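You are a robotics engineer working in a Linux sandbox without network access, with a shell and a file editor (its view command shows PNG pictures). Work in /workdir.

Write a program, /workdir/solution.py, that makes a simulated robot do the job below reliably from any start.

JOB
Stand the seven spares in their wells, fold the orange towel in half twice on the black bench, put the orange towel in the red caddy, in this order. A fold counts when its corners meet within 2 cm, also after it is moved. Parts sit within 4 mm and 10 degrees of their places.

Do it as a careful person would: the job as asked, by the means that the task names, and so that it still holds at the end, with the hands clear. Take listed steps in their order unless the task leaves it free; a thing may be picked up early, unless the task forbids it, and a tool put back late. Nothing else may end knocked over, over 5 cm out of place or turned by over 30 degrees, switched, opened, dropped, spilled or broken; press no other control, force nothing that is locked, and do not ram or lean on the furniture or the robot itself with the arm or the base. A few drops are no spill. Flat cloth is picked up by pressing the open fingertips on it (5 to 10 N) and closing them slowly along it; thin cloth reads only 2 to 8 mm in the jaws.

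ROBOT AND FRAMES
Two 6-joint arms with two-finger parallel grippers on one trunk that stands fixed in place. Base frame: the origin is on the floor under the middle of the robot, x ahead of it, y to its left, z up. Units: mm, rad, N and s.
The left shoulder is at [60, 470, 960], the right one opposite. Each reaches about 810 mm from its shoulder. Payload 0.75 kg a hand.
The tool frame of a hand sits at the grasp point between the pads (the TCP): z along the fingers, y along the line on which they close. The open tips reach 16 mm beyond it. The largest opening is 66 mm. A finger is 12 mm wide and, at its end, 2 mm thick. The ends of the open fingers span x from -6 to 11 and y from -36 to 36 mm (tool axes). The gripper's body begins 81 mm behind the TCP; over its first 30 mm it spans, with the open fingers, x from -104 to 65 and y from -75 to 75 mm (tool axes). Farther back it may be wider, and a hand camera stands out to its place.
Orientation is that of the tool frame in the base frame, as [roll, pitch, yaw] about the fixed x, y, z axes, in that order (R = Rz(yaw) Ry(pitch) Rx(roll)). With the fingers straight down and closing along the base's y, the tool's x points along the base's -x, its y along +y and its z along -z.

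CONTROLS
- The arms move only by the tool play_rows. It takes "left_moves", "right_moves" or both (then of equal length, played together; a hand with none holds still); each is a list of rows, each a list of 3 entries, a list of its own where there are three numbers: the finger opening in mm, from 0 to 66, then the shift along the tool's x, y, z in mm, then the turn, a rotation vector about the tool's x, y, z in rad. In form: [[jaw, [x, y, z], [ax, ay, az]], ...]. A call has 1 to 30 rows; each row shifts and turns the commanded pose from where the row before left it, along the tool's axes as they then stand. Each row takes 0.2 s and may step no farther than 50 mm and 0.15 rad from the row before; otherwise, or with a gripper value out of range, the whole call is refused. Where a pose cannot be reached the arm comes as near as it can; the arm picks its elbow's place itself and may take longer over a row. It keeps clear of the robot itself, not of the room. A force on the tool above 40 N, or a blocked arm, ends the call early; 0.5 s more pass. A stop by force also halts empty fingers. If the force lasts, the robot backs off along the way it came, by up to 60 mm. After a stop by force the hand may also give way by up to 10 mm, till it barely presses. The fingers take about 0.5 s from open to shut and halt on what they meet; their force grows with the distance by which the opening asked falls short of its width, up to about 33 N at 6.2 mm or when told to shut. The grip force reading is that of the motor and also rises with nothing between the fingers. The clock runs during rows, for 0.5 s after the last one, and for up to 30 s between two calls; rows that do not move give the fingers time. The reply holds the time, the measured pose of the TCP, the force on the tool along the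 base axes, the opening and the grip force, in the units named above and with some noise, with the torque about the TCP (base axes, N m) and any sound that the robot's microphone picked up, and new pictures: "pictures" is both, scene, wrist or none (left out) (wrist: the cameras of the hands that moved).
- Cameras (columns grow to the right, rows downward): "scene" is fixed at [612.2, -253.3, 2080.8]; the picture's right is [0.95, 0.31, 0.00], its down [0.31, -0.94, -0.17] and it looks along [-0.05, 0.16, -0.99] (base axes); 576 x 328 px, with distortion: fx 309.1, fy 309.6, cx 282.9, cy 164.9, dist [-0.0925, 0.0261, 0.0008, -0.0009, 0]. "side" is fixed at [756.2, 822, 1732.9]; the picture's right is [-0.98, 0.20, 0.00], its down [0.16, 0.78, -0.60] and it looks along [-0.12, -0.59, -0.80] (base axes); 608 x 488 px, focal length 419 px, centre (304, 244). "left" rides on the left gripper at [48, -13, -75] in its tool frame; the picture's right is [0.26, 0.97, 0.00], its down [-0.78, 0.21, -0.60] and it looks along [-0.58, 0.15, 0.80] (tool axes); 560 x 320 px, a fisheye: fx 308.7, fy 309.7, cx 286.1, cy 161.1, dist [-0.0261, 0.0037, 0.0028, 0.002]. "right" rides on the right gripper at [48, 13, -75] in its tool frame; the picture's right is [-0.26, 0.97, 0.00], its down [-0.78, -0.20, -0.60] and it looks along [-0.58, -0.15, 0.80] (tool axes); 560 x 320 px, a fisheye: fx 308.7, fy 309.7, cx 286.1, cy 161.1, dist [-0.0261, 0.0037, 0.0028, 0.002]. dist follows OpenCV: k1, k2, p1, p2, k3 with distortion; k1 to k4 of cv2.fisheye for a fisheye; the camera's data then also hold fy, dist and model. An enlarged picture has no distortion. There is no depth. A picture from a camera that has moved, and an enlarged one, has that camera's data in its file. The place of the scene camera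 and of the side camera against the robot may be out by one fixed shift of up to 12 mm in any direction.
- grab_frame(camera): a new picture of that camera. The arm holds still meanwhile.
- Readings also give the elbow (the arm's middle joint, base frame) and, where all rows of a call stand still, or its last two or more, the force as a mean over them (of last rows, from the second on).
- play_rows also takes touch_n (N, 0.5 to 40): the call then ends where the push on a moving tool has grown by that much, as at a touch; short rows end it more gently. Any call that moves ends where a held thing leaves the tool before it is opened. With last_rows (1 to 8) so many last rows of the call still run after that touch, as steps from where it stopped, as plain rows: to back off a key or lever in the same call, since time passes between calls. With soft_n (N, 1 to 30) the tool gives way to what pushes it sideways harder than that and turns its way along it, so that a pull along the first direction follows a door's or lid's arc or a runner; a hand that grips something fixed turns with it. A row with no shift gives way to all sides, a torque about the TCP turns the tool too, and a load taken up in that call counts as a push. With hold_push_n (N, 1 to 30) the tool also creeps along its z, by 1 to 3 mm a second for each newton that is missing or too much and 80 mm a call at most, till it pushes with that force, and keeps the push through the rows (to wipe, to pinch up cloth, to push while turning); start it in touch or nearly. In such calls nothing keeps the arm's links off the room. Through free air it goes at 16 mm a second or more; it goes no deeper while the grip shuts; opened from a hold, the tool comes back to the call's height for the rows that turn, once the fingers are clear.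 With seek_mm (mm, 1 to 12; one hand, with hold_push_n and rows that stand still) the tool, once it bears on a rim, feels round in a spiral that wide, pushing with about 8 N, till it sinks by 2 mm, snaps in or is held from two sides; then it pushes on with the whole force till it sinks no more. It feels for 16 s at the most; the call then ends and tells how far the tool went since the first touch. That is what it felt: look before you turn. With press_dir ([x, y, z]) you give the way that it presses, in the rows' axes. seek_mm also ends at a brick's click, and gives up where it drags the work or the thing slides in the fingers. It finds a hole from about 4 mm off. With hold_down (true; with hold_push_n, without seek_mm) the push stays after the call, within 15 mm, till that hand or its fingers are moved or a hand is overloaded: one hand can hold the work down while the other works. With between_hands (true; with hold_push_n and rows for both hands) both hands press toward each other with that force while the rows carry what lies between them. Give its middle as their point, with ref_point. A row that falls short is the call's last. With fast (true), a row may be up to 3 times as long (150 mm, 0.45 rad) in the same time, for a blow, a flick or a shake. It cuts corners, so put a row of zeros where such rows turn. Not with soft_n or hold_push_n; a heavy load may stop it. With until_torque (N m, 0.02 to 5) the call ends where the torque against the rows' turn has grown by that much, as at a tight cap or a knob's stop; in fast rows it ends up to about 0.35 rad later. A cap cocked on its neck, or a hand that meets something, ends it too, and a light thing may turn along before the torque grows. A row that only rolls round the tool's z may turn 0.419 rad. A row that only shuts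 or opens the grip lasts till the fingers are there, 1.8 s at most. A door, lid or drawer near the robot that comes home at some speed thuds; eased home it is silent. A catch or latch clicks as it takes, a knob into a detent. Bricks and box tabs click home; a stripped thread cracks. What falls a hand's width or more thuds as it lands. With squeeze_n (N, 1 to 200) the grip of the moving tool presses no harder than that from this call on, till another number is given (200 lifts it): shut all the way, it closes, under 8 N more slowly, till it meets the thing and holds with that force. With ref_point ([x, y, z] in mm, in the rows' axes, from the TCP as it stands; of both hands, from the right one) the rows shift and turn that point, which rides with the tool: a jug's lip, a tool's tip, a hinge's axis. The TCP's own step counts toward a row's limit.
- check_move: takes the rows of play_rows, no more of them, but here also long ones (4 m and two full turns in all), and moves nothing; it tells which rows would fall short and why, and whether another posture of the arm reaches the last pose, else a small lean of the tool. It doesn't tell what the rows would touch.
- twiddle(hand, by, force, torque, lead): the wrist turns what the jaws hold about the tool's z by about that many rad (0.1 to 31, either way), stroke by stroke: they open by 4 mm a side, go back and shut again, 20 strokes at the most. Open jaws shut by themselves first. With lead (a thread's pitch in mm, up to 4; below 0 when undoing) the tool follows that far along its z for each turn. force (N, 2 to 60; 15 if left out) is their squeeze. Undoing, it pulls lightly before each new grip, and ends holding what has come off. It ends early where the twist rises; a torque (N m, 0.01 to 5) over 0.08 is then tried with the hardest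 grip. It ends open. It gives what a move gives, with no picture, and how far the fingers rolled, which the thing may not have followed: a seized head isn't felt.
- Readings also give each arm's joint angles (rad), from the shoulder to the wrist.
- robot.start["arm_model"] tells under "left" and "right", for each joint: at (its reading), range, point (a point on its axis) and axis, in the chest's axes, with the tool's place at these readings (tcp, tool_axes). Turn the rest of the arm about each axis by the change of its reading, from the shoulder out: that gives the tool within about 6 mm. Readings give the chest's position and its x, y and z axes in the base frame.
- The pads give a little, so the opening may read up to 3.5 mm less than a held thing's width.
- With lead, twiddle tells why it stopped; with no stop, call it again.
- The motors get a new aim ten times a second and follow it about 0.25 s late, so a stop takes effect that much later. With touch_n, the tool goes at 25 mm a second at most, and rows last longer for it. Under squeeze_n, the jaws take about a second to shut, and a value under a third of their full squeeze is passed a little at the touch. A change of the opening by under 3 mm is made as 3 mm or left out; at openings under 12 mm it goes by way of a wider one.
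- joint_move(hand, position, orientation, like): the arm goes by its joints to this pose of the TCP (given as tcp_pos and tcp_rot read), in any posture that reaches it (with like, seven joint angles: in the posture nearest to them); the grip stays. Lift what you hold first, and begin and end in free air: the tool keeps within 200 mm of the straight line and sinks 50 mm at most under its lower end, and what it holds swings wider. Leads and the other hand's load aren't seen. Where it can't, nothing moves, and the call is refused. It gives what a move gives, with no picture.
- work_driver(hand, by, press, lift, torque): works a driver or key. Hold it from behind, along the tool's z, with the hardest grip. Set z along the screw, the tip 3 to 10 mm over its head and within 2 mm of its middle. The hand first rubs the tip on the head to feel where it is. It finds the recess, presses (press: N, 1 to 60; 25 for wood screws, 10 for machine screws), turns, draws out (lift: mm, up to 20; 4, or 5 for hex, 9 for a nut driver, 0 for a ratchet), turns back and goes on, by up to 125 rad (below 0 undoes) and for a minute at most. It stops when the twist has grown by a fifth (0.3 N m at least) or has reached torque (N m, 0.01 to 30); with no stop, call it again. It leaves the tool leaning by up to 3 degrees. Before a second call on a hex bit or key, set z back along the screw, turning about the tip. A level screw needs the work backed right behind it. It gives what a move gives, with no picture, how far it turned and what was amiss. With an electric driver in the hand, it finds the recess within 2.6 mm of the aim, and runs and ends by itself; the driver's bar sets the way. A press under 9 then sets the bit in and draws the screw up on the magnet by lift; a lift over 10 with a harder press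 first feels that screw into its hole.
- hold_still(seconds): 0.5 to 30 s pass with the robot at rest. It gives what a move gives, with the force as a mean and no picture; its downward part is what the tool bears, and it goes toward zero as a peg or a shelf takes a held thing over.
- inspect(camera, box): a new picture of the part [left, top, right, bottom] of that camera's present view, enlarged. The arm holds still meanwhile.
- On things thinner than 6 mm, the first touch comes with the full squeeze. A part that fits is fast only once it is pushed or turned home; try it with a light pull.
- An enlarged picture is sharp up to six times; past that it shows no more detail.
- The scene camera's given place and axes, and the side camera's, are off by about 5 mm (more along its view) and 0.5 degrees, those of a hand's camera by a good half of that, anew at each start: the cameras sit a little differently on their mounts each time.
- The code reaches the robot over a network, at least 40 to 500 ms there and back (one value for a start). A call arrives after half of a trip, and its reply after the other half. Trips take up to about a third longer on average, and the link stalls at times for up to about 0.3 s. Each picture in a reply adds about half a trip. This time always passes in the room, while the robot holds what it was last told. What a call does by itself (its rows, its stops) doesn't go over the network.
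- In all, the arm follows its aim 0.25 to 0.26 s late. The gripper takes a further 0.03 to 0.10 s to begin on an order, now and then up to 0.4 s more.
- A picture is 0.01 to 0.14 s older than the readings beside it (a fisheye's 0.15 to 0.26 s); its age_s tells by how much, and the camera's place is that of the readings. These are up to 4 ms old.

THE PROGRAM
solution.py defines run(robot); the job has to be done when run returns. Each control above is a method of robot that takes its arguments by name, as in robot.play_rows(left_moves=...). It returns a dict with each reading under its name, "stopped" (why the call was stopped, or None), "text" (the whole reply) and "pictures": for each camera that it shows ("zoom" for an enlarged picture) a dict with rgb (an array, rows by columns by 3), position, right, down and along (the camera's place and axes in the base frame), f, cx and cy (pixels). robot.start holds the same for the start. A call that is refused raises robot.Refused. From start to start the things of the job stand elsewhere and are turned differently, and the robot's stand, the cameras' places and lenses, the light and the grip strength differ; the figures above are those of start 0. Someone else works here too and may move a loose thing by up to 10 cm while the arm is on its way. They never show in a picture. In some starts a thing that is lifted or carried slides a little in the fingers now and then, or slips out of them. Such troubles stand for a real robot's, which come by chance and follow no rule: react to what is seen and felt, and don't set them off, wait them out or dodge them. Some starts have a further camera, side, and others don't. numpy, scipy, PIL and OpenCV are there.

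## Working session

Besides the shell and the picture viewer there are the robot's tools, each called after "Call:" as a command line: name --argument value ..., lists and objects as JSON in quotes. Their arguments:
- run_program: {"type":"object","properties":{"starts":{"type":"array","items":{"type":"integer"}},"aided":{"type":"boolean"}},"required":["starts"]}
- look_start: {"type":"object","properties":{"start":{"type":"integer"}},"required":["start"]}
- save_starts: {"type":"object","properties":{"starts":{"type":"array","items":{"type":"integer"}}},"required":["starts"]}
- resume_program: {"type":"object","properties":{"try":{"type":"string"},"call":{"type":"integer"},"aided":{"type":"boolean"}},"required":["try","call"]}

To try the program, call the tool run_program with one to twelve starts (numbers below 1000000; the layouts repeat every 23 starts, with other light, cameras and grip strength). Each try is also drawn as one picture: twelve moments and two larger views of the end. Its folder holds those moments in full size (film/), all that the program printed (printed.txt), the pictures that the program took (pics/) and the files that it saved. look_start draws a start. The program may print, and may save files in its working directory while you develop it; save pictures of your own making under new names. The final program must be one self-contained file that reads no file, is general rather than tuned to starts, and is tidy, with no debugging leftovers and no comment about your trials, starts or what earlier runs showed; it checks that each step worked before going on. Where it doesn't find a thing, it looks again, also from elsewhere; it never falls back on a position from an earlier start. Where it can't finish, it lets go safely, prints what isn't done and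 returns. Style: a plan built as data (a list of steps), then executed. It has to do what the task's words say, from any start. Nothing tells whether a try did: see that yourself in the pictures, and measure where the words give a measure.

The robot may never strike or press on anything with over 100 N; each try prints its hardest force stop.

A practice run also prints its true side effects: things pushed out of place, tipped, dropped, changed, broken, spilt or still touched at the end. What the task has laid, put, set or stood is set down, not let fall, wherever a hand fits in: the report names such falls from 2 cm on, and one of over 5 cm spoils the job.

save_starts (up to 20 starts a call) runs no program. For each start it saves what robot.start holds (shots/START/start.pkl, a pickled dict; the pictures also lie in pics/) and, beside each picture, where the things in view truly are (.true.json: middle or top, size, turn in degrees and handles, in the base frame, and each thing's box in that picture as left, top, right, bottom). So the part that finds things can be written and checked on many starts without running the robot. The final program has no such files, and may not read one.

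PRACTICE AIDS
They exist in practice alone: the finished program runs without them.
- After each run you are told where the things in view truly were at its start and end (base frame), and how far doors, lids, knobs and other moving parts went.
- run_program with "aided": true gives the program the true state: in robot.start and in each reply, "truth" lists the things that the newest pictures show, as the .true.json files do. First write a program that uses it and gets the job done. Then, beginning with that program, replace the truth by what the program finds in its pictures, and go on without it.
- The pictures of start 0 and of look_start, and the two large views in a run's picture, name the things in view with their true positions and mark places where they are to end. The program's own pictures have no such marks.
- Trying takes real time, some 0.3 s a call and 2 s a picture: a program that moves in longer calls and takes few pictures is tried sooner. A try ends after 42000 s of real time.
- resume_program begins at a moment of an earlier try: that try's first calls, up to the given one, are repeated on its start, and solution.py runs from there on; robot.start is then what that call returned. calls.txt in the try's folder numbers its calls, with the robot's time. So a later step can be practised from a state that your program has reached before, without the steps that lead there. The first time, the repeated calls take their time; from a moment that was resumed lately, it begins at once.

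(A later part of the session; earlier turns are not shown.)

Call:
run_program --starts '[237,238,239,240,241,242,243,244,245,246,247,248]' --aided true

```text
start 237: the program ran to its end; ended at 901 s after 596 calls; force stops 0; side effects: none; picture: runs/082_start237/film.png
truly, at the start (base frame, mm): grease pot middle [394.0, 276.0, 768.0], turned 18.0 degrees; small descaler bottle middle [441.0, 398.0, 786.0], turned 7.0 degrees; yellow thermostat carton middle [599.0, 276.0, 779.0], turned -148.0 degrees; drain valve middle [595.0, 352.0, 772.0], turned -19.0 degrees; anode rod middle [381.0, 449.0, 792.0], turned -53.0 degrees; sealant stick middle [328.0, 491.0, 780.0], turned 149.0 degrees; blue lamp carton middle [569.0, 402.0, 771.0], turned 153.0 degrees; orange towel middle [449.0, 17.0, 749.0], its own corners [[331.0, -188.0, 747.0], [583.0, -176.0, 749.0], [562.0, 222.0, 747.0], [318.0, 210.0, 747.0]], 97% lying open; black bench top [574.0, -6.0, 744.0], turned -92.0 degrees; red caddy top [428.0, -398.0, 748.0], turned -92.0 degrees; red caddy middle [429.0, -362.0, 759.0], turned -92.0 degrees
truly, at the end (base frame, mm): grease pot middle [572.0, -254.0, 772.0], turned -42.0 degrees; small descaler bottle middle [518.0, -253.0, 790.0], turned -69.0 degrees; yellow thermostat carton middle [471.0, -251.0, 783.0], turned 89.0 degrees; drain valve middle [424.0, -250.0, 776.0], turned -63.0 degrees; anode rod middle [379.0, -249.0, 796.0], turned -114.0 degrees; sealant stick middle [336.0, -247.0, 784.0], turned 72.0 degrees; blue lamp carton middle [292.0, -245.0, 775.0], turned 89.0 degrees; orange towel middle [421.0, -396.0, 759.0], its own corners [[319.0, -346.0, 757.0], [318.0, -346.0, 751.0], [330.0, -342.0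, 769.0], [317.0, -344.0, 763.0]], 27% lying open; black bench top [574.0, -6.0, 744.0], turned -92.0 degrees; red caddy top [428.0, -398.0, 748.0], turned -92.0 degrees; red caddy middle [429.0, -362.0, 759.0], turned -92.0 degrees

start 238: the program ran to its end; ended at 911 s after 619 calls; force stops 0; side effects: none; picture: runs/082_start238/film.png
truly, at the start (base frame, mm): grease pot middle [456.0, 415.0, 756.0], turned 16.0 degrees; small descaler bottle middle [613.0, 549.0, 774.0], turned -63.0 degrees; yellow thermostat carton middle [549.0, 533.0, 767.0], turned -169.0 degrees; drain valve middle [350.0, 371.0, 760.0], turned -157.0 degrees; anode rod middle [294.0, 417.0, 780.0], turned -49.0 degrees; sealant stick middle [642.0, 442.0, 768.0], turned -66.0 degrees; blue lamp carton middle [357.0, 454.0, 759.0], turned -64.0 degrees; orange towel middle [477.0, 72.0, 737.0], its own corners [[362.0, -135.0, 735.0], [614.0, -118.0, 737.0], [587.0, 279.0, 735.0], [343.0, 263.0, 735.0]], 97% lying open; black bench top [620.0, 61.0, 732.0], turned -84.0 degrees; red caddy top [527.0, -347.0, 736.0], turned -84.0 degrees; red caddy middle [523.0, -311.0, 747.0], turned -84.0 degrees
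truly, at the end (base frame, mm): grease pot middle [650.0, -186.0, 760.0], turned -35.0 degrees; small descaler bottle middle [596.0, -192.0, 778.0], turned -134.0 degrees; yellow thermostat carton middle [550.0, -197.0, 771.0], turned 96.0 degrees; drain valve middle [503.0, -201.0, 764.0], turned 65.0 degrees; anode rod middle [459.0, -206.0, 784.0], turned -42.0 degrees; sealant stick middle [416.0, -211.0, 772.0], turned -127.0 degrees; blue lamp carton middle [370.0, -215.0, 763.0], turned -172.0 degrees; orange towel middle [528.0, -346.0, 749.0], its own corners [[417.0, -330.0, 745.0], [422.0, -307.0, 739.0], [426.0, -303.0, 752.0], [423.0, -302.0, 745.0]], 27% lying open; black bench top [620.0, 61.0, 732.0], turned -84.0 degrees; red caddy top [527.0, -347.0, 736.0], turned -84.0 degrees

start 239: the program ran to its end; ended at 1200 s after 613 calls; force stops 0; side effects: none; picture: runs/082_start239/film.png
truly, at the start (base frame, mm): grease pot middle [574.0, 405.0, 764.0], turned 140.0 degrees; small descaler bottle middle [339.0, 331.0, 782.0], turned -164.0 degrees; yellow thermostat carton middle [498.0, 363.0, 775.0], turned 14.0 degrees; drain valve middle [471.0, 285.0, 768.0], turned 32.0 degrees; anode rod middle [372.0, 420.0, 788.0], turned -96.0 degrees; sealant stick middle [398.0, 491.0, 776.0], turned -119.0 degrees; blue lamp carton middle [565.0, 492.0, 767.0], turned 84.0 degrees; orange towel middle [492.0, 20.0, 745.0], its own corners [[380.0, -188.0, 743.0], [631.0, -168.0, 745.0], [598.0, 229.0, 743.0], [355.0, 209.0, 743.0]], 98% lying open; black bench top [613.0, -6.0, 740.0], turned -88.0 degrees; red caddy top [491.0, -406.0, 744.0], turned -88.0 degrees; red caddy middle [490.0, -370.0, 755.0], turned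 -88.0 degrees
truly, at the end (base frame, mm): grease pot middle [626.0, -253.0, 768.0], turned 126.0 degrees; small descaler bottle middle [573.0, -255.0, 786.0], turned 111.0 degrees; yellow thermostat carton middle [524.0, -257.0, 779.0], turned -88.0 degrees; drain valve middle [477.0, -258.0, 772.0], turned -58.0 degrees; anode rod middle [434.0, -260.0, 792.0], turned -171.0 degrees; sealant stick middle [391.0, -261.0, 780.0], turned 151.0 degrees; blue lamp carton middle [345.0, -262.0, 771.0], turned 2.0 degrees; orange towel middle [491.0, -402.0, 756.0], its own corners [[388.0, -357.0, 753.0], [388.0, -357.0, 747.0], [395.0, -356.0, 764.0], [383.0, -361.0, 760.0]], 26% lying open; black bench top [613.0, -6.0, 740.0], turned -88.0 degrees; red caddy top [491.0, -406.0, 744.0], turned -88.0 degrees

start 240: the program ran to its end; ended at 1162 s after 625 calls; force stops 0; side effects: none; picture: runs/082_start240/film.png
truly, at the start (base frame, mm): grease pot middle [331.0, 346.0, 760.0], turned 78.0 degrees; small descaler bottle middle [394.0, 554.0, 778.0], turned -109.0 degrees; yellow thermostat carton middle [540.0, 447.0, 771.0], turned -114.0 degrees; drain valve middle [315.0, 418.0, 764.0], turned -159.0 degrees; anode rod middle [503.0, 359.0, 784.0], turned -93.0 degrees; sealant stick middle [426.0, 327.0, 772.0], turned 92.0 degrees; blue lamp carton middle [445.0, 471.0, 763.0], turned 170.0 degrees; orange towel middle [454.0, 78.0, 740.0], its own corners [[359.0, -140.0, 739.0], [609.0, -99.0, 741.0], [543.0, 294.0, 739.0], [302.0, 255.0, 739.0]], 97% lying open; black bench top [628.0, 54.0, 736.0], turned -84.0 degrees; red caddy top [535.0, -354.0, 740.0], turned -84.0 degrees
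truly, at the end (base frame, mm): grease pot middle [659.0, -193.0, 764.0], turned 24.0 degrees; small descaler bottle middle [606.0, -199.0, 782.0], turned 151.0 degrees; yellow thermostat carton middle [558.0, -204.0, 775.0], turned 96.0 degrees; drain valve middle [512.0, -210.0, 768.0], turned 154.0 degrees; anode rod middle [467.0, -214.0, 788.0], turned -133.0 degrees; sealant stick middle [424.0, -218.0, 776.0], turned 23.0 degrees; blue lamp carton middle [379.0, -223.0, 767.0], turned 97.0 degrees; orange towel middle [533.0, -347.0, 752.0], its own corners [[432.0, -319.0, 748.0], [430.0, -320.0, 743.0], [430.0, -319.0, 760.0], [414.0, -326.0, 752.0]], 26% lying open; black bench top [628.0, 54.0, 736.0], turned -84.0 degrees; red caddy top [535.0, -354.0, 740.0], turned -84.0 degrees

start 241: the program ran to its end; ended at 1162 s after 604 calls; force stops 0; side effects: none; picture: runs/082_start241/film.png
truly, at the start (base frame, mm): grease pot middle [567.0, 523.0, 770.0], turned 147.0 degrees; small descaler bottle middle [474.0, 415.0, 788.0], turned -117.0 degrees; yellow thermostat carton middle [655.0, 282.0, 781.0], turned -20.0 degrees; drain valve middle [536.0, 438.0, 774.0], turned -95.0 degrees; anode rod middle [433.0, 334.0, 795.0], turned -82.0 degrees; sealant stick middle [549.0, 342.0, 782.0], turned 52.0 degrees; blue lamp carton middle [484.0, 287.0, 774.0], turned 25.0 degrees; orange towel middle [526.0, 26.0, 751.0], its own corners [[421.0, -187.0, 749.0], [672.0, -158.0, 752.0], [625.0, 237.0, 749.0], [383.0, 210.0, 749.0]], 97% lying open; black bench top [651.0, 5.0, 746.0], turned -88.0 degrees; red caddy top [527.0, -395.0, 750.0], turned -88.0 degrees
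truly, at the end (base frame, mm): grease pot middle [662.0, -243.0, 774.0], turned 74.0 degrees; small descaler bottle middle [609.0, -244.0, 792.0], turned 171.0 degrees; yellow thermostat carton middle [561.0, -246.0, 785.0], turned -88.0 degrees; drain valve middle [515.0, -248.0, 778.0], turned -131.0 degrees; anode rod middle [470.0, -250.0, 799.0], turned -107.0 degrees; sealant stick middle [428.0, -249.0, 786.0], turned -6.0 degrees; blue lamp carton middle [383.0, -251.0, 778.0], turned 2.0 degrees; orange towel middle [524.0, -386.0, 762.0], its own corners [[422.0, -344.0, 759.0], [422.0, -343.0, 753.0], [426.0, -347.0, 771.0], [420.0, -345.0, 766.0]], 26% lying open; black bench top [651.0, 5.0, 746.0], turned -88.0 degrees; red caddy top [527.0, -394.0, 750.0], turned -89.0 degrees

start 242: the program ran to its end; ended at 894 s after 585 calls; force stops 0; side effects: none; picture: runs/082_start242/film.png
truly, at the start (base frame, mm): grease pot middle [695.0, 418.0, 758.0], turned -14.0 degrees; small descaler bottle middle [304.0, 258.0, 776.0], turned -155.0 degrees; yellow thermostat carton middle [543.0, 450.0, 769.0], turned -68.0 degrees; drain valve middle [341.0, 362.0, 762.0], turned 165.0 degrees; anode rod middle [501.0, 248.0, 783.0], turned -63.0 degrees; sealant stick middle [453.0, 283.0, 770.0], turned -33.0 degrees; blue lamp carton middle [443.0, 368.0, 762.0], turned -78.0 degrees; orange towel middle [395.0, -3.0, 739.0], its own corners [[258.0, -196.0, 737.0], [511.0, -207.0, 740.0], [526.0, 191.0, 737.0], [282.0, 201.0, 737.0]], 97% lying open; black bench top [569.0, -67.0, 734.0], turned -96.0 degrees; red caddy top [391.0, -446.0, 738.0], turned -96.0 degrees
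truly, at the end (base frame, mm): grease pot middle [545.0, -315.0, 762.0], turned -118.0 degrees; small descaler bottle middle [491.0, -309.0, 780.0], turned 158.0 degrees; yellow thermostat carton middle [444.0, -304.0, 773.0], turned 84.0 degrees; drain valve middle [399.0, -300.0, 766.0], turned 59.0 degrees; anode rod middle [353.0, -295.0, 787.0], turned -124.0 degrees; sealant stick middle [312.0, -290.0, 774.0], turned -101.0 degrees; blue lamp carton middle [266.0, -283.0, 766.0], turned 174.0 degrees; orange towel middle [400.0, -449.0, 751.0], its own corners [[295.0, -407.0, 747.0], [315.0, -379.0, 741.0], [307.0, -386.0, 755.0], [308.0, -383.0, 748.0]], 27% lying open; black bench top [569.0, -67.0, 734.0], turned -96.0 degrees; red caddy top [391.0, -446.0, 738.0], turned -96.0 degrees; red caddy middle [395.0, -410.0, 749.0], turned -96.0 degrees

start 243: the program ran to its end; ended at 1013 s after 593 calls; force stops 0; side effects: none; picture: runs/082_start243/film.png
truly, at the start (base frame, mm): grease pot middle [488.0, 455.0, 759.0], turned 32.0 degrees; small descaler bottle middle [412.0, 583.0, 777.0], turned 100.0 degrees; yellow thermostat carton middle [469.0, 321.0, 770.0], turned -99.0 degrees; drain valve middle [610.0, 460.0, 763.0], turned -4.0 degrees; anode rod middle [392.0, 468.0, 783.0], turned -104.0 degrees; sealant stick middle [548.0, 486.0, 771.0], turned -2.0 degrees; blue lamp carton middle [270.0, 334.0, 762.0], turned 144.0 degrees; orange towel middle [499.0, 82.0, 740.0], its own corners [[385.0, -126.0, 738.0], [637.0, -108.0, 740.0], [608.0, 289.0, 738.0], [364.0, 272.0, 738.0]], 96% lying open; black bench top [616.0, 57.0, 735.0], turned -85.0 degrees; red caddy top [515.0, -349.0, 739.0], turned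 -85.0 degrees; red caddy middle [512.0, -313.0, 750.0], turned -85.0 degrees
truly, at the end (base frame, mm): grease pot middle [642.0, -190.0, 763.0], turned -112.0 degrees; small descaler bottle middle [588.0, -195.0, 781.0], turned 32.0 degrees; yellow thermostat carton middle [541.0, -200.0, 774.0], turned -85.0 degrees; drain valve middle [493.0, -203.0, 767.0], turned -73.0 degrees; anode rod middle [449.0, -208.0, 787.0], turned -112.0 degrees; sealant stick middle [407.0, -210.0, 775.0], turned -59.0 degrees; blue lamp carton middle [362.0, -213.0, 766.0], turned -175.0 degrees; orange towel middle [516.0, -344.0, 752.0], its own corners [[405.0, -325.0, 748.0], [409.0, -298.0, 742.0], [416.0, -305.0, 762.0], [413.0, -303.0, 755.0]], 27% lying open; black bench top [616.0, 57.0, 735.0], turned -85.0 degrees; red caddy top [515.0, -349.0, 739.0], turned -85.0 degrees

start 244: the program ran to its end; ended at 909 s after 589 calls; force stops 0; side effects: none; picture: runs/082_start244/film.png
truly, at the start (base frame, mm): grease pot middle [398.0, 328.0, 760.0], turned 32.0 degrees; small descaler bottle middle [536.0, 499.0, 778.0], turned 172.0 degrees; yellow thermostat carton middle [472.0, 599.0, 771.0], turned 177.0 degrees; drain valve middle [461.0, 368.0, 765.0], turned 48.0 degrees; anode rod middle [294.0, 340.0, 785.0], turned -89.0 degrees; sealant stick middle [619.0, 226.0, 772.0], turned 8.0 degrees; blue lamp carton middle [447.0, 537.0, 764.0], turned 163.0 degrees; orange towel middle [422.0, 102.0, 741.0], its own corners [[328.0, -115.0, 739.0], [577.0, -74.0, 742.0], [511.0, 318.0, 739.0], [270.0, 279.0, 739.0]], 96% lying open; black bench top [619.0, 60.0, 736.0], turned -83.0 degrees; red caddy top [530.0, -349.0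, 740.0], turned -83.0 degrees; red caddy middle [526.0, -313.0, 751.0], turned -83.0 degrees
truly, at the end (base frame, mm): grease pot middle [651.0, -186.0, 764.0], turned -21.0 degrees; small descaler bottle middle [599.0, -193.0, 782.0], turned 72.0 degrees; yellow thermostat carton middle [552.0, -198.0, 775.0], turned 96.0 degrees; drain valve middle [505.0, -202.0, 768.0], turned -81.0 degrees; anode rod middle [460.0, -208.0, 789.0], turned -147.0 degrees; sealant stick middle [418.0, -213.0, 776.0], turned -78.0 degrees; blue lamp carton middle [373.0, -220.0, 768.0], turned 97.0 degrees; orange towel middle [526.0, -344.0, 752.0], its own corners [[423.0, -311.0, 749.0], [422.0, -311.0, 743.0], [425.0, -313.0, 761.0], [411.0, -319.0, 758.0]], 26% lying open; black bench top [619.0, 60.0, 736.0], turned -83.0 degrees; red caddy top [530.0, -348.0, 740.0], turned -83.0 degrees

start 245: the program ran to its end; ended at 1123 s after 613 calls; force stops 0; side effects: none; picture: runs/082_start245/film.png
truly, at the start (base frame, mm): grease pot middle [548.0, 589.0, 759.0], turned -31.0 degrees; small descaler bottle middle [595.0, 360.0, 777.0], turned -78.0 degrees; yellow thermostat carton middle [412.0, 525.0, 770.0], turned 11.0 degrees; drain valve middle [259.0, 412.0, 763.0], turned 122.0 degrees; anode rod middle [277.0, 485.0, 784.0], turned -101.0 degrees; sealant stick middle [393.0, 339.0, 771.0], turned 38.0 degrees; blue lamp carton middle [329.0, 410.0, 763.0], turned 105.0 degrees; orange towel middle [441.0, 66.0, 740.0], its own corners [[328.0, -143.0, 738.0], [580.0, -123.0, 740.0], [548.0, 273.0, 738.0], [304.0, 255.0, 738.0]], 95% lying open; black bench top [549.0, 47.0, 735.0], turned -86.0 degrees; red caddy top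 [439.0, -356.0, 739.0], turned -86.0 degrees; red caddy middle [437.0, -320.0, 750.0], turned -86.0 degrees
truly, at the end (base frame, mm): grease pot middle [569.0, -200.0, 763.0], turned -133.0 degrees; small descaler bottle middle [515.0, -204.0, 781.0], turned -149.0 degrees; yellow thermostat carton middle [468.0, -208.0, 774.0], turned -86.0 degrees; drain valve middle [422.0, -210.0, 767.0], turned 97.0 degrees; anode rod middle [375.0, -213.0, 788.0], turned 172.0 degrees; sealant stick middle [334.0, -215.0, 775.0], turned -26.0 degrees; blue lamp carton middle [288.0, -218.0, 767.0], turned -87.0 degrees; orange towel middle [448.0, -345.0, 753.0], its own corners [[338.0, -327.0, 749.0], [345.0, -305.0, 742.0], [344.0, -309.0, 755.0], [343.0, -315.0, 751.0]], 26% lying open; black bench top [549.0, 47.0, 735.0], turned -86.0 degrees; red caddy top [439.0, -356.0, 739.0], turned -86.0 degrees; red caddy middle [437.0, -320.0, 750.0], turned -86.0 degrees

start 246: the program ran to its end; ended at 1244 s after 601 calls; force stops 0; side effects: none; picture: runs/082_start246/film.png
truly, at the start (base frame, mm): grease pot middle [525.0, 412.0, 755.0], turned 21.0 degrees; small descaler bottle middle [476.0, 337.0, 773.0], turned 155.0 degrees; yellow thermostat carton middle [586.0, 277.0, 766.0], turned 13.0 degrees; drain valve middle [336.0, 286.0, 759.0], turned -19.0 degrees; anode rod middle [385.0, 355.0, 780.0], turned -59.0 degrees; sealant stick middle [492.0, 263.0, 767.0], turned -97.0 degrees; blue lamp carton middle [386.0, 251.0, 759.0], turned -53.0 degrees; orange towel middle [482.0, -49.0, 736.0], its own corners [[363.0, -254.0, 734.0], [616.0, -241.0, 736.0], [596.0, 156.0, 734.0], [352.0, 145.0, 734.0]], 97% lying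 open; black bench top [612.0, -85.0, 731.0], turned -94.0 degrees; red caddy top [450.0, -470.0, 735.0], turned -94.0 degrees; red caddy middle [452.0, -434.0, 746.0], turned -94.0 degrees
truly, at the end (base frame, mm): grease pot middle [599.0, -333.0, 759.0], turned -24.0 degrees; small descaler bottle middle [545.0, -330.0, 777.0], turned 149.0 degrees; yellow thermostat carton middle [498.0, -326.0, 770.0], turned 87.0 degrees; drain valve middle [453.0, -323.0, 763.0], turned -106.0 degrees; anode rod middle [408.0, -320.0, 784.0], turned -171.0 degrees; sealant stick middle [363.0, -318.0, 771.0], turned -167.0 degrees; blue lamp carton middle [320.0, -315.0, 763.0], turned 177.0 degrees; orange towel middle [454.0, -474.0, 747.0], its own corners [[351.0, -423.0, 744.0], [360.0, -410.0, 738.0], [369.0, -411.0, 756.0], [363.0, -411.0, 750.0]], 27% lying open; black bench top [612.0, -85.0, 731.0], turned -94.0 degrees; red caddy top [450.0, -470.0, 735.0], turned -94.0 degrees
While trying to stand the grease pot in its well: the fingers missed the grease pot

start 247: the program ran to its end; ended at 893 s after 585 calls; force stops 0; side effects: none; picture: runs/082_start247/film.png
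truly, at the start (base frame, mm): grease pot middle [552.0, 302.0, 763.0], turned -140.0 degrees; small descaler bottle middle [655.0, 334.0, 781.0], turned 134.0 degrees; yellow thermostat carton middle [291.0, 328.0, 774.0], turned 167.0 degrees; drain valve middle [283.0, 494.0, 768.0], turned -38.0 degrees; anode rod middle [439.0, 411.0, 788.0], turned -90.0 degrees; sealant stick middle [350.0, 363.0, 775.0], turned -79.0 degrees; blue lamp carton middle [420.0, 305.0, 767.0], turned 10.0 degrees; orange towel middle [441.0, 38.0, 744.0], its own corners [[326.0, -169.0, 742.0], [578.0, -152.0, 745.0], [550.0, 245.0, 742.0], [307.0, 229.0, 742.0]], 97% lying open; black bench top [592.0, 19.0, 740.0], turned -89.0 degrees; red caddy top [463.0, -379.0, 743.0], turned -89.0 degrees; red caddy middle [462.0, -343.0, 754.0], turned -89.0 degrees
truly, at the end (base frame, mm): grease pot middle [600.0, -231.0, 767.0], turned 146.0 degrees; small descaler bottle middle [547.0, -230.0, 785.0], turned 93.0 degrees; yellow thermostat carton middle [500.0, -231.0, 778.0], turned 91.0 degrees; drain valve middle [453.0, -232.0, 771.0], turned 153.0 degrees; anode rod middle [407.0, -232.0, 792.0], turned -164.0 degrees; sealant stick middle [364.0, -234.0, 779.0], turned -168.0 degrees; blue lamp carton middle [319.0, -233.0, 771.0], turned -88.0 degrees; orange towel middle [457.0, -377.0, 755.0], its own corners [[354.0, -324.0, 752.0], [358.0, -325.0, 746.0], [362.0, -329.0, 764.0], [352.0, -332.0, 759.0]], 27% lying open; black bench top [592.0, 19.0, 740.0], turned -89.0 degrees; red caddy top [463.0, -379.0, 743.0], turned -89.0 degrees

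start 248: the program ran to its end; ended at 1147 s after 630 calls; force stops 0; side effects: none; picture: runs/082_start248/film.png
truly, at the start (base frame, mm): grease pot middle [275.0, 309.0, 763.0], turned 30.0 degrees; small descaler bottle middle [410.0, 282.0, 781.0], turned -123.0 degrees; yellow thermostat carton middle [614.0, 379.0, 774.0], turned 113.0 degrees; drain valve middle [499.0, 349.0, 768.0], turned 36.0 degrees; anode rod middle [373.0, 412.0, 788.0], turned -57.0 degrees; sealant stick middle [589.0, 476.0, 775.0], turned -57.0 degrees; blue lamp carton middle [559.0, 413.0, 767.0], turned -156.0 degrees; orange towel middle [461.0, 39.0, 744.0], its own corners [[296.0, -131.0, 742.0], [544.0, -180.0, 745.0], [621.0, 210.0, 742.0], [381.0, 258.0, 742.0]], 97% lying open; black bench top [568.0, -21.0, 740.0], turned -94.0 degrees; red caddy top [407.0, -407.0, 743.0], turned -94.0 degrees; red caddy middle [409.0, -371.0, 754.0], turned -94.0 degrees
truly, at the end (base frame, mm): grease pot middle [557.0, -271.0, 767.0], turned 55.0 degrees; small descaler bottle middle [503.0, -268.0, 785.0], turned -171.0 degrees; yellow thermostat carton middle [456.0, -266.0, 778.0], turned 87.0 degrees; drain valve middle [409.0, -263.0, 771.0], turned -35.0 degrees; anode rod middle [364.0, -261.0, 792.0], turned -96.0 degrees; sealant stick middle [321.0, -258.0, 779.0], turned -130.0 degrees; blue lamp carton middle [277.0, -256.0, 771.0], turned 87.0 degrees; orange towel middle [405.0, -414.0, 755.0], its own corners [[307.0, -359.0, 752.0], [310.0, -359.0, 746.0], [316.0, -358.0, 764.0], [302.0, -357.0, 758.0]], 27% lying open; black bench top [568.0, -21.0, 740.0], turned -94.0 degrees; red caddy top [410.0, -411.0, 743.0], turned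 -93.0 degrees; red caddy middle [412.0, -375.0, 754.0], turned -93.0 degrees
While trying to stand the grease pot in its well: the grease pot lies otherwise than it seemed
```

```bash
cd /workdir/dev; python3 tw.py 82 999 0; python3 tw2.py 82 | head -6
```

```text
82/237 3.80,4.60 f1 -2,1 -11,0 | f2 -3,2 -8,-5 -8,11 | s1 -2,5 -6,1 -8,11 | end 1,0 -1,2 12,4 =13 [16, 10, 12] [0, 3]
82/238 4.00,7.10 f1 23,-6 -3,-7 | f2 21,-9 -1,-4 1,-1 | s1 21,-9 -1,-4 1,-1 | end -5,-23 1,5 4,4 =29 [0, 6] [3, 3]
82/239 3.90,4.70 f1 -3,0 -4,-1 | f2 -3,0 -3,-2 -4,8 | s1 -3,0 -3,-2 -4,8 | end 0,0 -5,-4 7,1 =13 [6, 6] [3, 3]
82/240 4.00,4.60 f1 -2,-1 -4,3 | f2 -4,2 -5,-16 -7,2 | s1 -3,5 -5,-11 -9,4 | end 2,1 -16,-6 0,1 =19 [16, 14, 13, 13, 13] [1, 3]
82/241 4.00,4.40 f1 1,-5 -8,-3 | f2 -3,0 -5,-1 -3,6 | s1 -3,0 -5,-1 -3,6 | end 0,-1 -2,-2 4,-4 =6 [4, 3] [3, 3]
82/242 3.70,4.20 f1 26,-14 -6,-11 | f2 21,-16 -2,-5 1,-3 | s1 21,-16 -2,-5 1,-3 | end -20,-28 -7,-4 -8,-7 =34 [1, 0] [1, -1]
82/243 3.50,8.00 f1 26,-8 -5,-10 | f2 21,-11 4,-5 9,-4 | s1 21,-11 4,-5 9,-4 | end -4,-27 4,-5 7,-7 =27 [2, 6] [1, -2]
82/244 3.60,3.90 f1 -3,-4 -12,-4 | f2 -4,0 -3,-12 -5,5 | s1 -4,3 -3,-6 -7,8 | end 1,0 -11,-8 3,-2 =15 [12, 8, 10] [3, 3]
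82/245 3.90,4.40 f1 19,-10 -4,-12 | f2 16,-12 8,-8 7,-6 | s1 16,-12 8,-8 7,-6 | end -7,-22 -2,-10 -1,-4 =23 [0, 0] [3, 1]
82/246 3.70,4.40 f1 14,-11 -10,-9 | f2 9,-9 2,2 5,7 | s1 9,-9 2,2 5,7 | end -9,-13 3,-1 9,-1 =22 [10, 10] [1, 3]
82/247 4.00,4.40 f1 -2,-1 -3,1 | f2 -3,1 -2,-1 0,7 | s1 -3,1 -2,-1 0,7 | end -4,1 -6,-7 4,-4 =10 [10, 11] [1, 3]
82/248 4.20,4.80 f1 -2,-1 -3,0 | f2 -3,2 -8,-2 -3,8 | s1 -2,2 -6,1 -3,7 | end -3,0 -8,2 6,1 =14 [12, 6, 13] [2, 3]
12 [13. 17. 24. 29.] [14. 15. 19. 22. 23. 27. 29. 34.]
12 f1 (c0-c1, c3-c2) across,along [ 7.78 -5.27 -6.21 -4.28] [11.92  4.74  3.11  4.98]
f2 c0,c3,c2 (in from side, in from end) [ 5.28 -4.39 -2.23 -4.98 -0.68  3.3 ] [10.57  6.62  4.41  4.72  5.06  5.48] c3-c2 [-1.55 -8.28] [1.96 5.9 ]
s1 c0,c3,c2 (in from side, in from end) [ 5.56 -3.64 -1.84 -3.3  -0.96  3.66] [10.34  7.38  4.01  3.74  5.37  5.6 ] c3-c2 [-0.88 -6.96] [2.46 4.58]
end c0,c3,c2 (in from side, in from end) [ 9.38 -4.31  3.04 -4.33  1.57  3.89] [11.74  5.52  4.07  5.74  3.83  4.83] c3-c2 [ 1.48 -8.22] [3.13 5.6 ]
no nudge 8 [np.float64(-4.7), np.float64(-4.7), np.float64(-5.1)] [np.float64(3.1), np.float64(3.1), np.float64(4.1)]
nudged 4 [np.float64(-15.4), np.float64(-11.4), np.float64(-14.5)] [np.float64(3.0), np.float64(3.6), np.float64(1.3)]
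```

```bash
cd /workdir && grep -n "PINCH_BIAS" src/*.py && wc -l src/*.py && cat src/90_towel.py
```

```text
src/90_towel.py:5:PINCH_BIAS = {"left": -0.5, "right": -6.0}  # skews the upper half against the way that the second fold pushes it out
src/90_towel.py:75:        holds.append(cloth_middle(work, middle) + PINCH_BIAS[arm.name] * work.towel.across)
    19 src/00_head.py
   169 src/10_geometry.py
   147 src/20_edges.py
   103 src/30_caddy.py
   148 src/35_spares.py
   156 src/37_spotting.py
   173 src/38_cloth.py
    43 src/40_fingers.py
    62 src/50_kinematics.py
   127 src/60_survey.py
   312 src/70_rig.py
   149 src/80_scene.py
   167 src/82_stock.py
   139 src/84_hops.py
   314 src/86_handling.py
   184 src/88_cloth_handling.py
   214 src/90_towel.py
    62 src/95_plan.py
  2688 total
# ---------------------------------------------------------------- folding and stowing the towel

OPEN_TOWEL, HALF_TOWEL, QUARTER_TOWEL = (400.0, 248.0), (395.0, 124.0), (200.0, 129.0)
PINCH_FROM_END = 27.0
PINCH_BIAS = {"left": -0.5, "right": -6.0}  # skews the upper half against the way that the second fold pushes it out


def lies_as(towel, size):
    """Whether the towel's outline is a neat rectangle of about this length and width."""
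    return abs(towel.length - size[0]) < 22 and np.all(np.abs(towel.widths - size[1]) < 20) and towel.misfit < 1500


def folding_place(work):
    """Where on the bench the middle of the first fold is to lie: between the arms and clear of the caddy."""
    top, between = work.top, np.mean([arm.link.shoulder for arm in work.arms], axis=0)
    place = at_height(between + 400 * top.across, work.bench)
    place += top.across * max((top.corners[0] - place) @ top.across + 180, 0)
    return place + top.along * max(between[1] + 10 - place[1], np.max((caddy_corners(work.caddy) - place) @ top.along) + 245)


def cloth_middle(work, middle):
    """Where to pinch for equal halves: toward wrinkles that hide cloth, and away from those that a finger would catch."""
    across, offsets = work.towel.across, np.arange(-100.0, 101, 10)
    wrinkles = work.roughness(middle + np.outer(offsets, across)) ** 3
    shift = wrinkles @ (offsets - 55 * np.sign(offsets)) / wrinkles.sum() / 7
    note("wrinkle shift", shift)
    return middle + across * (np.clip(shift, -3, 3) + work.dither(1.0))


def towel_ends(work):
    """For each arm, the near and the far corner of the towel's end on its side, and the way inward from there."""
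    if len(work.arms) < 2:
        raise Unfinished("only one hand reaches the towel")
    towel = work.towel
    return list(zip(work.arms, (towel.corners[[3, 2]], towel.corners[:2]), (-towel.along, towel.along)))


def spread_towel(work):
    """Draws the open towel's near edge toward the robot where a pleat narrows it or its middle line is hard to reach."""
    across, ends = work.top.across, towel_ends(work)

    def ease(pull):
        holds = [(arm, corners.mean(axis=0) + PINCH_FROM_END * inward - pull * across + CLOTH * UP, inward)
                 for arm, corners, inward in ends]
        return min(max(arm.ease(tips_at(hold, inward, 0, pitch)) for pitch in free_pitches(work, hold, inward))
                   for arm, hold, inward in holds)

    pulls = np.arange(0, max(work.top.depth(work.towel.corners).min(), 1), 10)
    pull, strokes = max(pulls, key=lambda pull: min(ease(pull), 0.15)) if ease(0) < 0.02 else 0, {}
    for arm, (near, far), inward in ends:
        pleat = OPEN_TOWEL[1] - length(far - near)
        shift = pull + pleat * (pleat > 18)
        if shift:
            strokes[arm] = near + 30 * across + 40 * inward + CLOTH * UP, inward, -(shift + 20) * across
    note("spread", pull, len(strokes))
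    if strokes:
        slide_cloth(work, strokes)
        find_towel(work)


def fold_along(work):
    """Lifts the towel by its middle line, so that its halves hang together, and lays it down again."""
    rig, across, along = work.rig, work.top.across, work.top.along
    find_towel(work)
    if lies_as(work.towel, HALF_TOWEL):
        return
    if abs(work.towel.length - OPEN_TOWEL[0]) > 30 or work.towel.widths.min() < 170:
        raise Unfinished("the towel doesn't lie open")
    spread_towel(work)
    if not lies_as(work.towel, OPEN_TOWEL):
        raise Mishap("the towel doesn't lie flat")
    ends, holds, routes = towel_ends(work), [], {}
    for arm, corners, inward in ends:
        middle = sight_end(work, arm, corners, inward, CLOTH).mean(axis=0) + PINCH_FROM_END * inward
        holds.append(cloth_middle(work, middle) + PINCH_BIAS[arm.name] * work.towel.across)
    for (arm, _, inward), hold, sign in zip(ends, holds, (-1, 1)):
        end = folding_place(work) - sign * along * (length(holds[0] - holds[1]) / 2 + 5)
        routes[arm] = first_in_reach(arm, (
            [tips_at(hold + rise, inward, 0, pitch) for rise in (CLOTH * UP, 170 * UP - 25 * across - 3 * inward)]
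            + [tips_at(end + ahead * across + height * UP, sign * along, sign * min(roll * part, roll), pitch)
               for ahead, height, part in ((-175, 155, 0), (-90, 70, 0.5), (-22, 14, 1), (0, 8, 1), (25, 25, 1), (0, 150, 0))]
            for pitch in free_pitches(work, hold + CLOTH * UP, inward) for roll in np.arange(0.6, -0.41, -0.1)))
    pinch(work, {arm: route[0] for arm, route in routes.items()})
    if max(arm.width for arm in routes) > MOST_CLOTH and work.attempt < 3:
        raise Mishap("the fingers caught a wrinkle")
    rig.lines({arm: route[1:2] for arm, route in routes.items()})
    rig.lines({arm: route[2:3] for arm, route in routes.items()})
    rig.lines({arm: route[3:6] for arm, route in routes.items()}, touching=True)
    rig.grip(work.arms, 20.0)
    rig.lines({arm: route[6:] for arm, route in routes.items()})
    find_towel(work)
    if not lies_as(work.towel, HALF_TOWEL):
        raise Mishap("the towel's long edges don't meet")


def fold_across(work):
    """Takes the halved towel by its left end, draws it straight and lays that end on the other."""
    rig, arm, view = work.rig, work.arms[0], find_towel(work)
    towel, along, across = work.towel, work.towel.along, work.towel.across
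    if lies_as(towel, QUARTER_TOWEL):
        return
    if not lies_as(towel, HALF_TOWEL):
        raise Unfinished("the towel doesn't lie in half")
    work.hem = np.ptp(border_and_stripe(view, towel.corners[3], -along, across, 2 * CLOTH))
    near, far = sight_end(work, arm, towel.corners[[3, 2]], -along, 2 * CLOTH)
    grip = scoop(work, arm, near, far, -along)
    depth, inset = -grip @ along, grip @ across + 2
    room = np.max((caddy_corners(work.caddy) - towel.corners[0]) @ along) + 210
    drag = along * max(room, 20 - towel.corners[0, 1], 30)
    rig.line(arm, tips_at(near + grip + drag + 22 * across + 20 * UP, across, -0.7), 90.0)
    corners = towel.corners[:2] + drag
    near, far = find_end(rig.zoom(np.vstack([corners, corners + 90 * along]), margin=50), corners, along, 2 * CLOTH, 40)
    work.lower_end, end = near, near + inset * across
    route = first_in_reach(arm, (
        [tips_at(end + back * along + height * UP, across, roll, pitch) for back, height, roll in (
            (290, 100, -0.3), (200, 175, 0.1), (110, 105, 0.25), (depth + 20, 42, lean), (depth + 3, 20, 0),
            (-25, 36, 0), (0, 140, 0))]
        for pitch in np.arange(0, 0.6, 0.04) for lean in (0.6, 0.5, 0.4, 0.3, 0.2)))
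    rig.lines({arm: route[:3]})
    rig.lines({arm: route[3:5]}, 60.0, touching=True)
    note("laid", depth, inset, arm.pose.p - route[4].p, arm.width)
    peek(work, arm, 100)
    rig.grip([arm], 36.0)
    rig.line(arm, route[5], 40.0)
    rig.line(arm, route[6])
    find_towel(work)
    if not lies_as(work.towel, QUARTER_TOWEL):
        raise Mishap("the towel's ends don't meet")


def in_caddy(work):
    """Whether all of the towel lies in the caddy's compartment."""
    corners = work.caddy.inverse()(work.towel.corners)[:, :2]
    return bool(np.all((corners > -CADDY_HALF - 4) & (corners < [CADDY_HALF[0] + 4, RACK_EDGE + 4])))


def open_corner(work):
    """The corner of the folded towel's outline at which its four corners meet, and the ways along and across from there."""
    towel = work.towel
    pointing = work.caddy.R @ [-1, 1, 0] if in_caddy(work) else -towel.along - towel.across
    corner = towel.corners[np.argmax(towel.corners @ pointing)] + UP * CADDY_FLOOR * in_caddy(work)
    return corner, *(axis * np.sign(axis @ (towel.middle - corner)) for axis in (towel.along, towel.across))


def stagger(work):
    """Looks by how much layers stand out beyond others at the folded towel's open end."""
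    view = find_towel(work)
    corner, inward, aside = open_corner(work)
    border, stripe = border_and_stripe(view, corner, inward, aside, 4 * CLOTH)
    lower = border if in_caddy(work) else (work.lower_end - corner) @ inward
    note("stagger", stripe - work.hem - border, lower - border)
    return max(stripe - work.hem, lower) - border


def square_corners(work, *allowances):
    """Pushes in layers that stand out at the folded towel's open end: once, and deeper, for each allowance that they pass."""
    excess = stagger(work)
    for pushes, allowance in enumerate(allowances):
        if excess > allowance:
            corner, inward, aside = open_corner(work)
            arm, corners = rack_arm(work), np.array([corner, corner + aside * work.towel.widths.mean()])
            edge = sight_end(work, arm, corners, inward, 4 * CLOTH)[0] + 16 * aside
            nudge_end(work, arm, edge, inward, min(excess - 1, 13) + 8 * min(pushes, 1))
            excess = stagger(work)
    if excess > 19:
        raise Mishap("the towel's corners don't meet")


def stowing_route(work, arm):
    """Poses that bring the hanging towel over the caddy, lay it down toward the robot and draw the fingers off it."""
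    ahead, facing, end = work.caddy.R[:, 0], -work.caddy.R[:, 1], work.caddy([-75, 20 - GRIP_INSET, CADDY_FLOOR])
    return [rolled(arm, end + x * ahead + height * UP, facing, roll) for x, height, roll in (
        (110, 305, CARRY_ROLL), (190, 200, CARRY_ROLL), (205, 160, 0.2), (140, 90, 0.5), (50, 25, 0.6), (0, 14, 0.6),
        (-48, 30, 0.1), (-48, 130, 0))]


def stow_towel(work):
    """Takes the folded towel by its open end, carries it over the spares and lays it in the caddy the same way up."""
    rig, arm = work.rig, rack_arm(work)
    check_caddy(work)
    find_towel(work)
    towel, along, across = work.towel, work.towel.along, work.towel.across
    if not lies_as(towel, QUARTER_TOWEL):
        raise Unfinished("the towel isn't folded")
    if in_caddy(work):
        return
    route = stowing_route(work, arm)
    near, far = sight_end(work, arm, towel.corners[:2], along, 4 * CLOTH)
    grip = near + scoop(work, arm, near, far, along)
    rig.lines({arm: [rolled(arm, grip + ahead * along + height * UP, across, roll) for ahead, height, roll in
                     ((10, 30, 0.7), (80, 150, CARRY_ROLL), (80, 215, CARRY_ROLL))]}, 70.0)
    rig.follow({arm: arm.swing_to(rolled(arm, grip - 40 * along + 310 * UP, across, CARRY_ROLL), route[0])}, 110.0)
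    peek(work, arm, 200)
    rig.lines({arm: route[1:4]}, 70.0)
    rig.lines({arm: route[4:6]}, 70.0, touching=True)
    peek(work, arm, 170)
    rig.grip([arm], 44.0)
    peek(work, arm, 170)
    rig.line(arm, route[6], 50.0)
    rig.line(arm, route[7])
    find_towel(work)
    if not (in_caddy(work) and lies_as(work.towel, QUARTER_TOWEL)):
        raise Mishap("the towel doesn't lie folded in the caddy")


def lower_towel(work, arms):
    """Brings the hands that hold the towel down to the caddy's floor, if they are over it, or else to the free bench."""
    middle = np.mean([arm.pose.p for arm in arms], axis=0)
    drop = middle[2] - work.bench - 50
    aside = at_height(folding_place(work) - middle, 0) * (work.caddy.inverse()(middle)[1] > RACK_EDGE - 40)
    if drop > 20:
        work.rig.lines({arm: [arm.goal.shifted(aside), arm.goal.shifted(aside - UP * drop)] for arm in arms}, touching=True)
```

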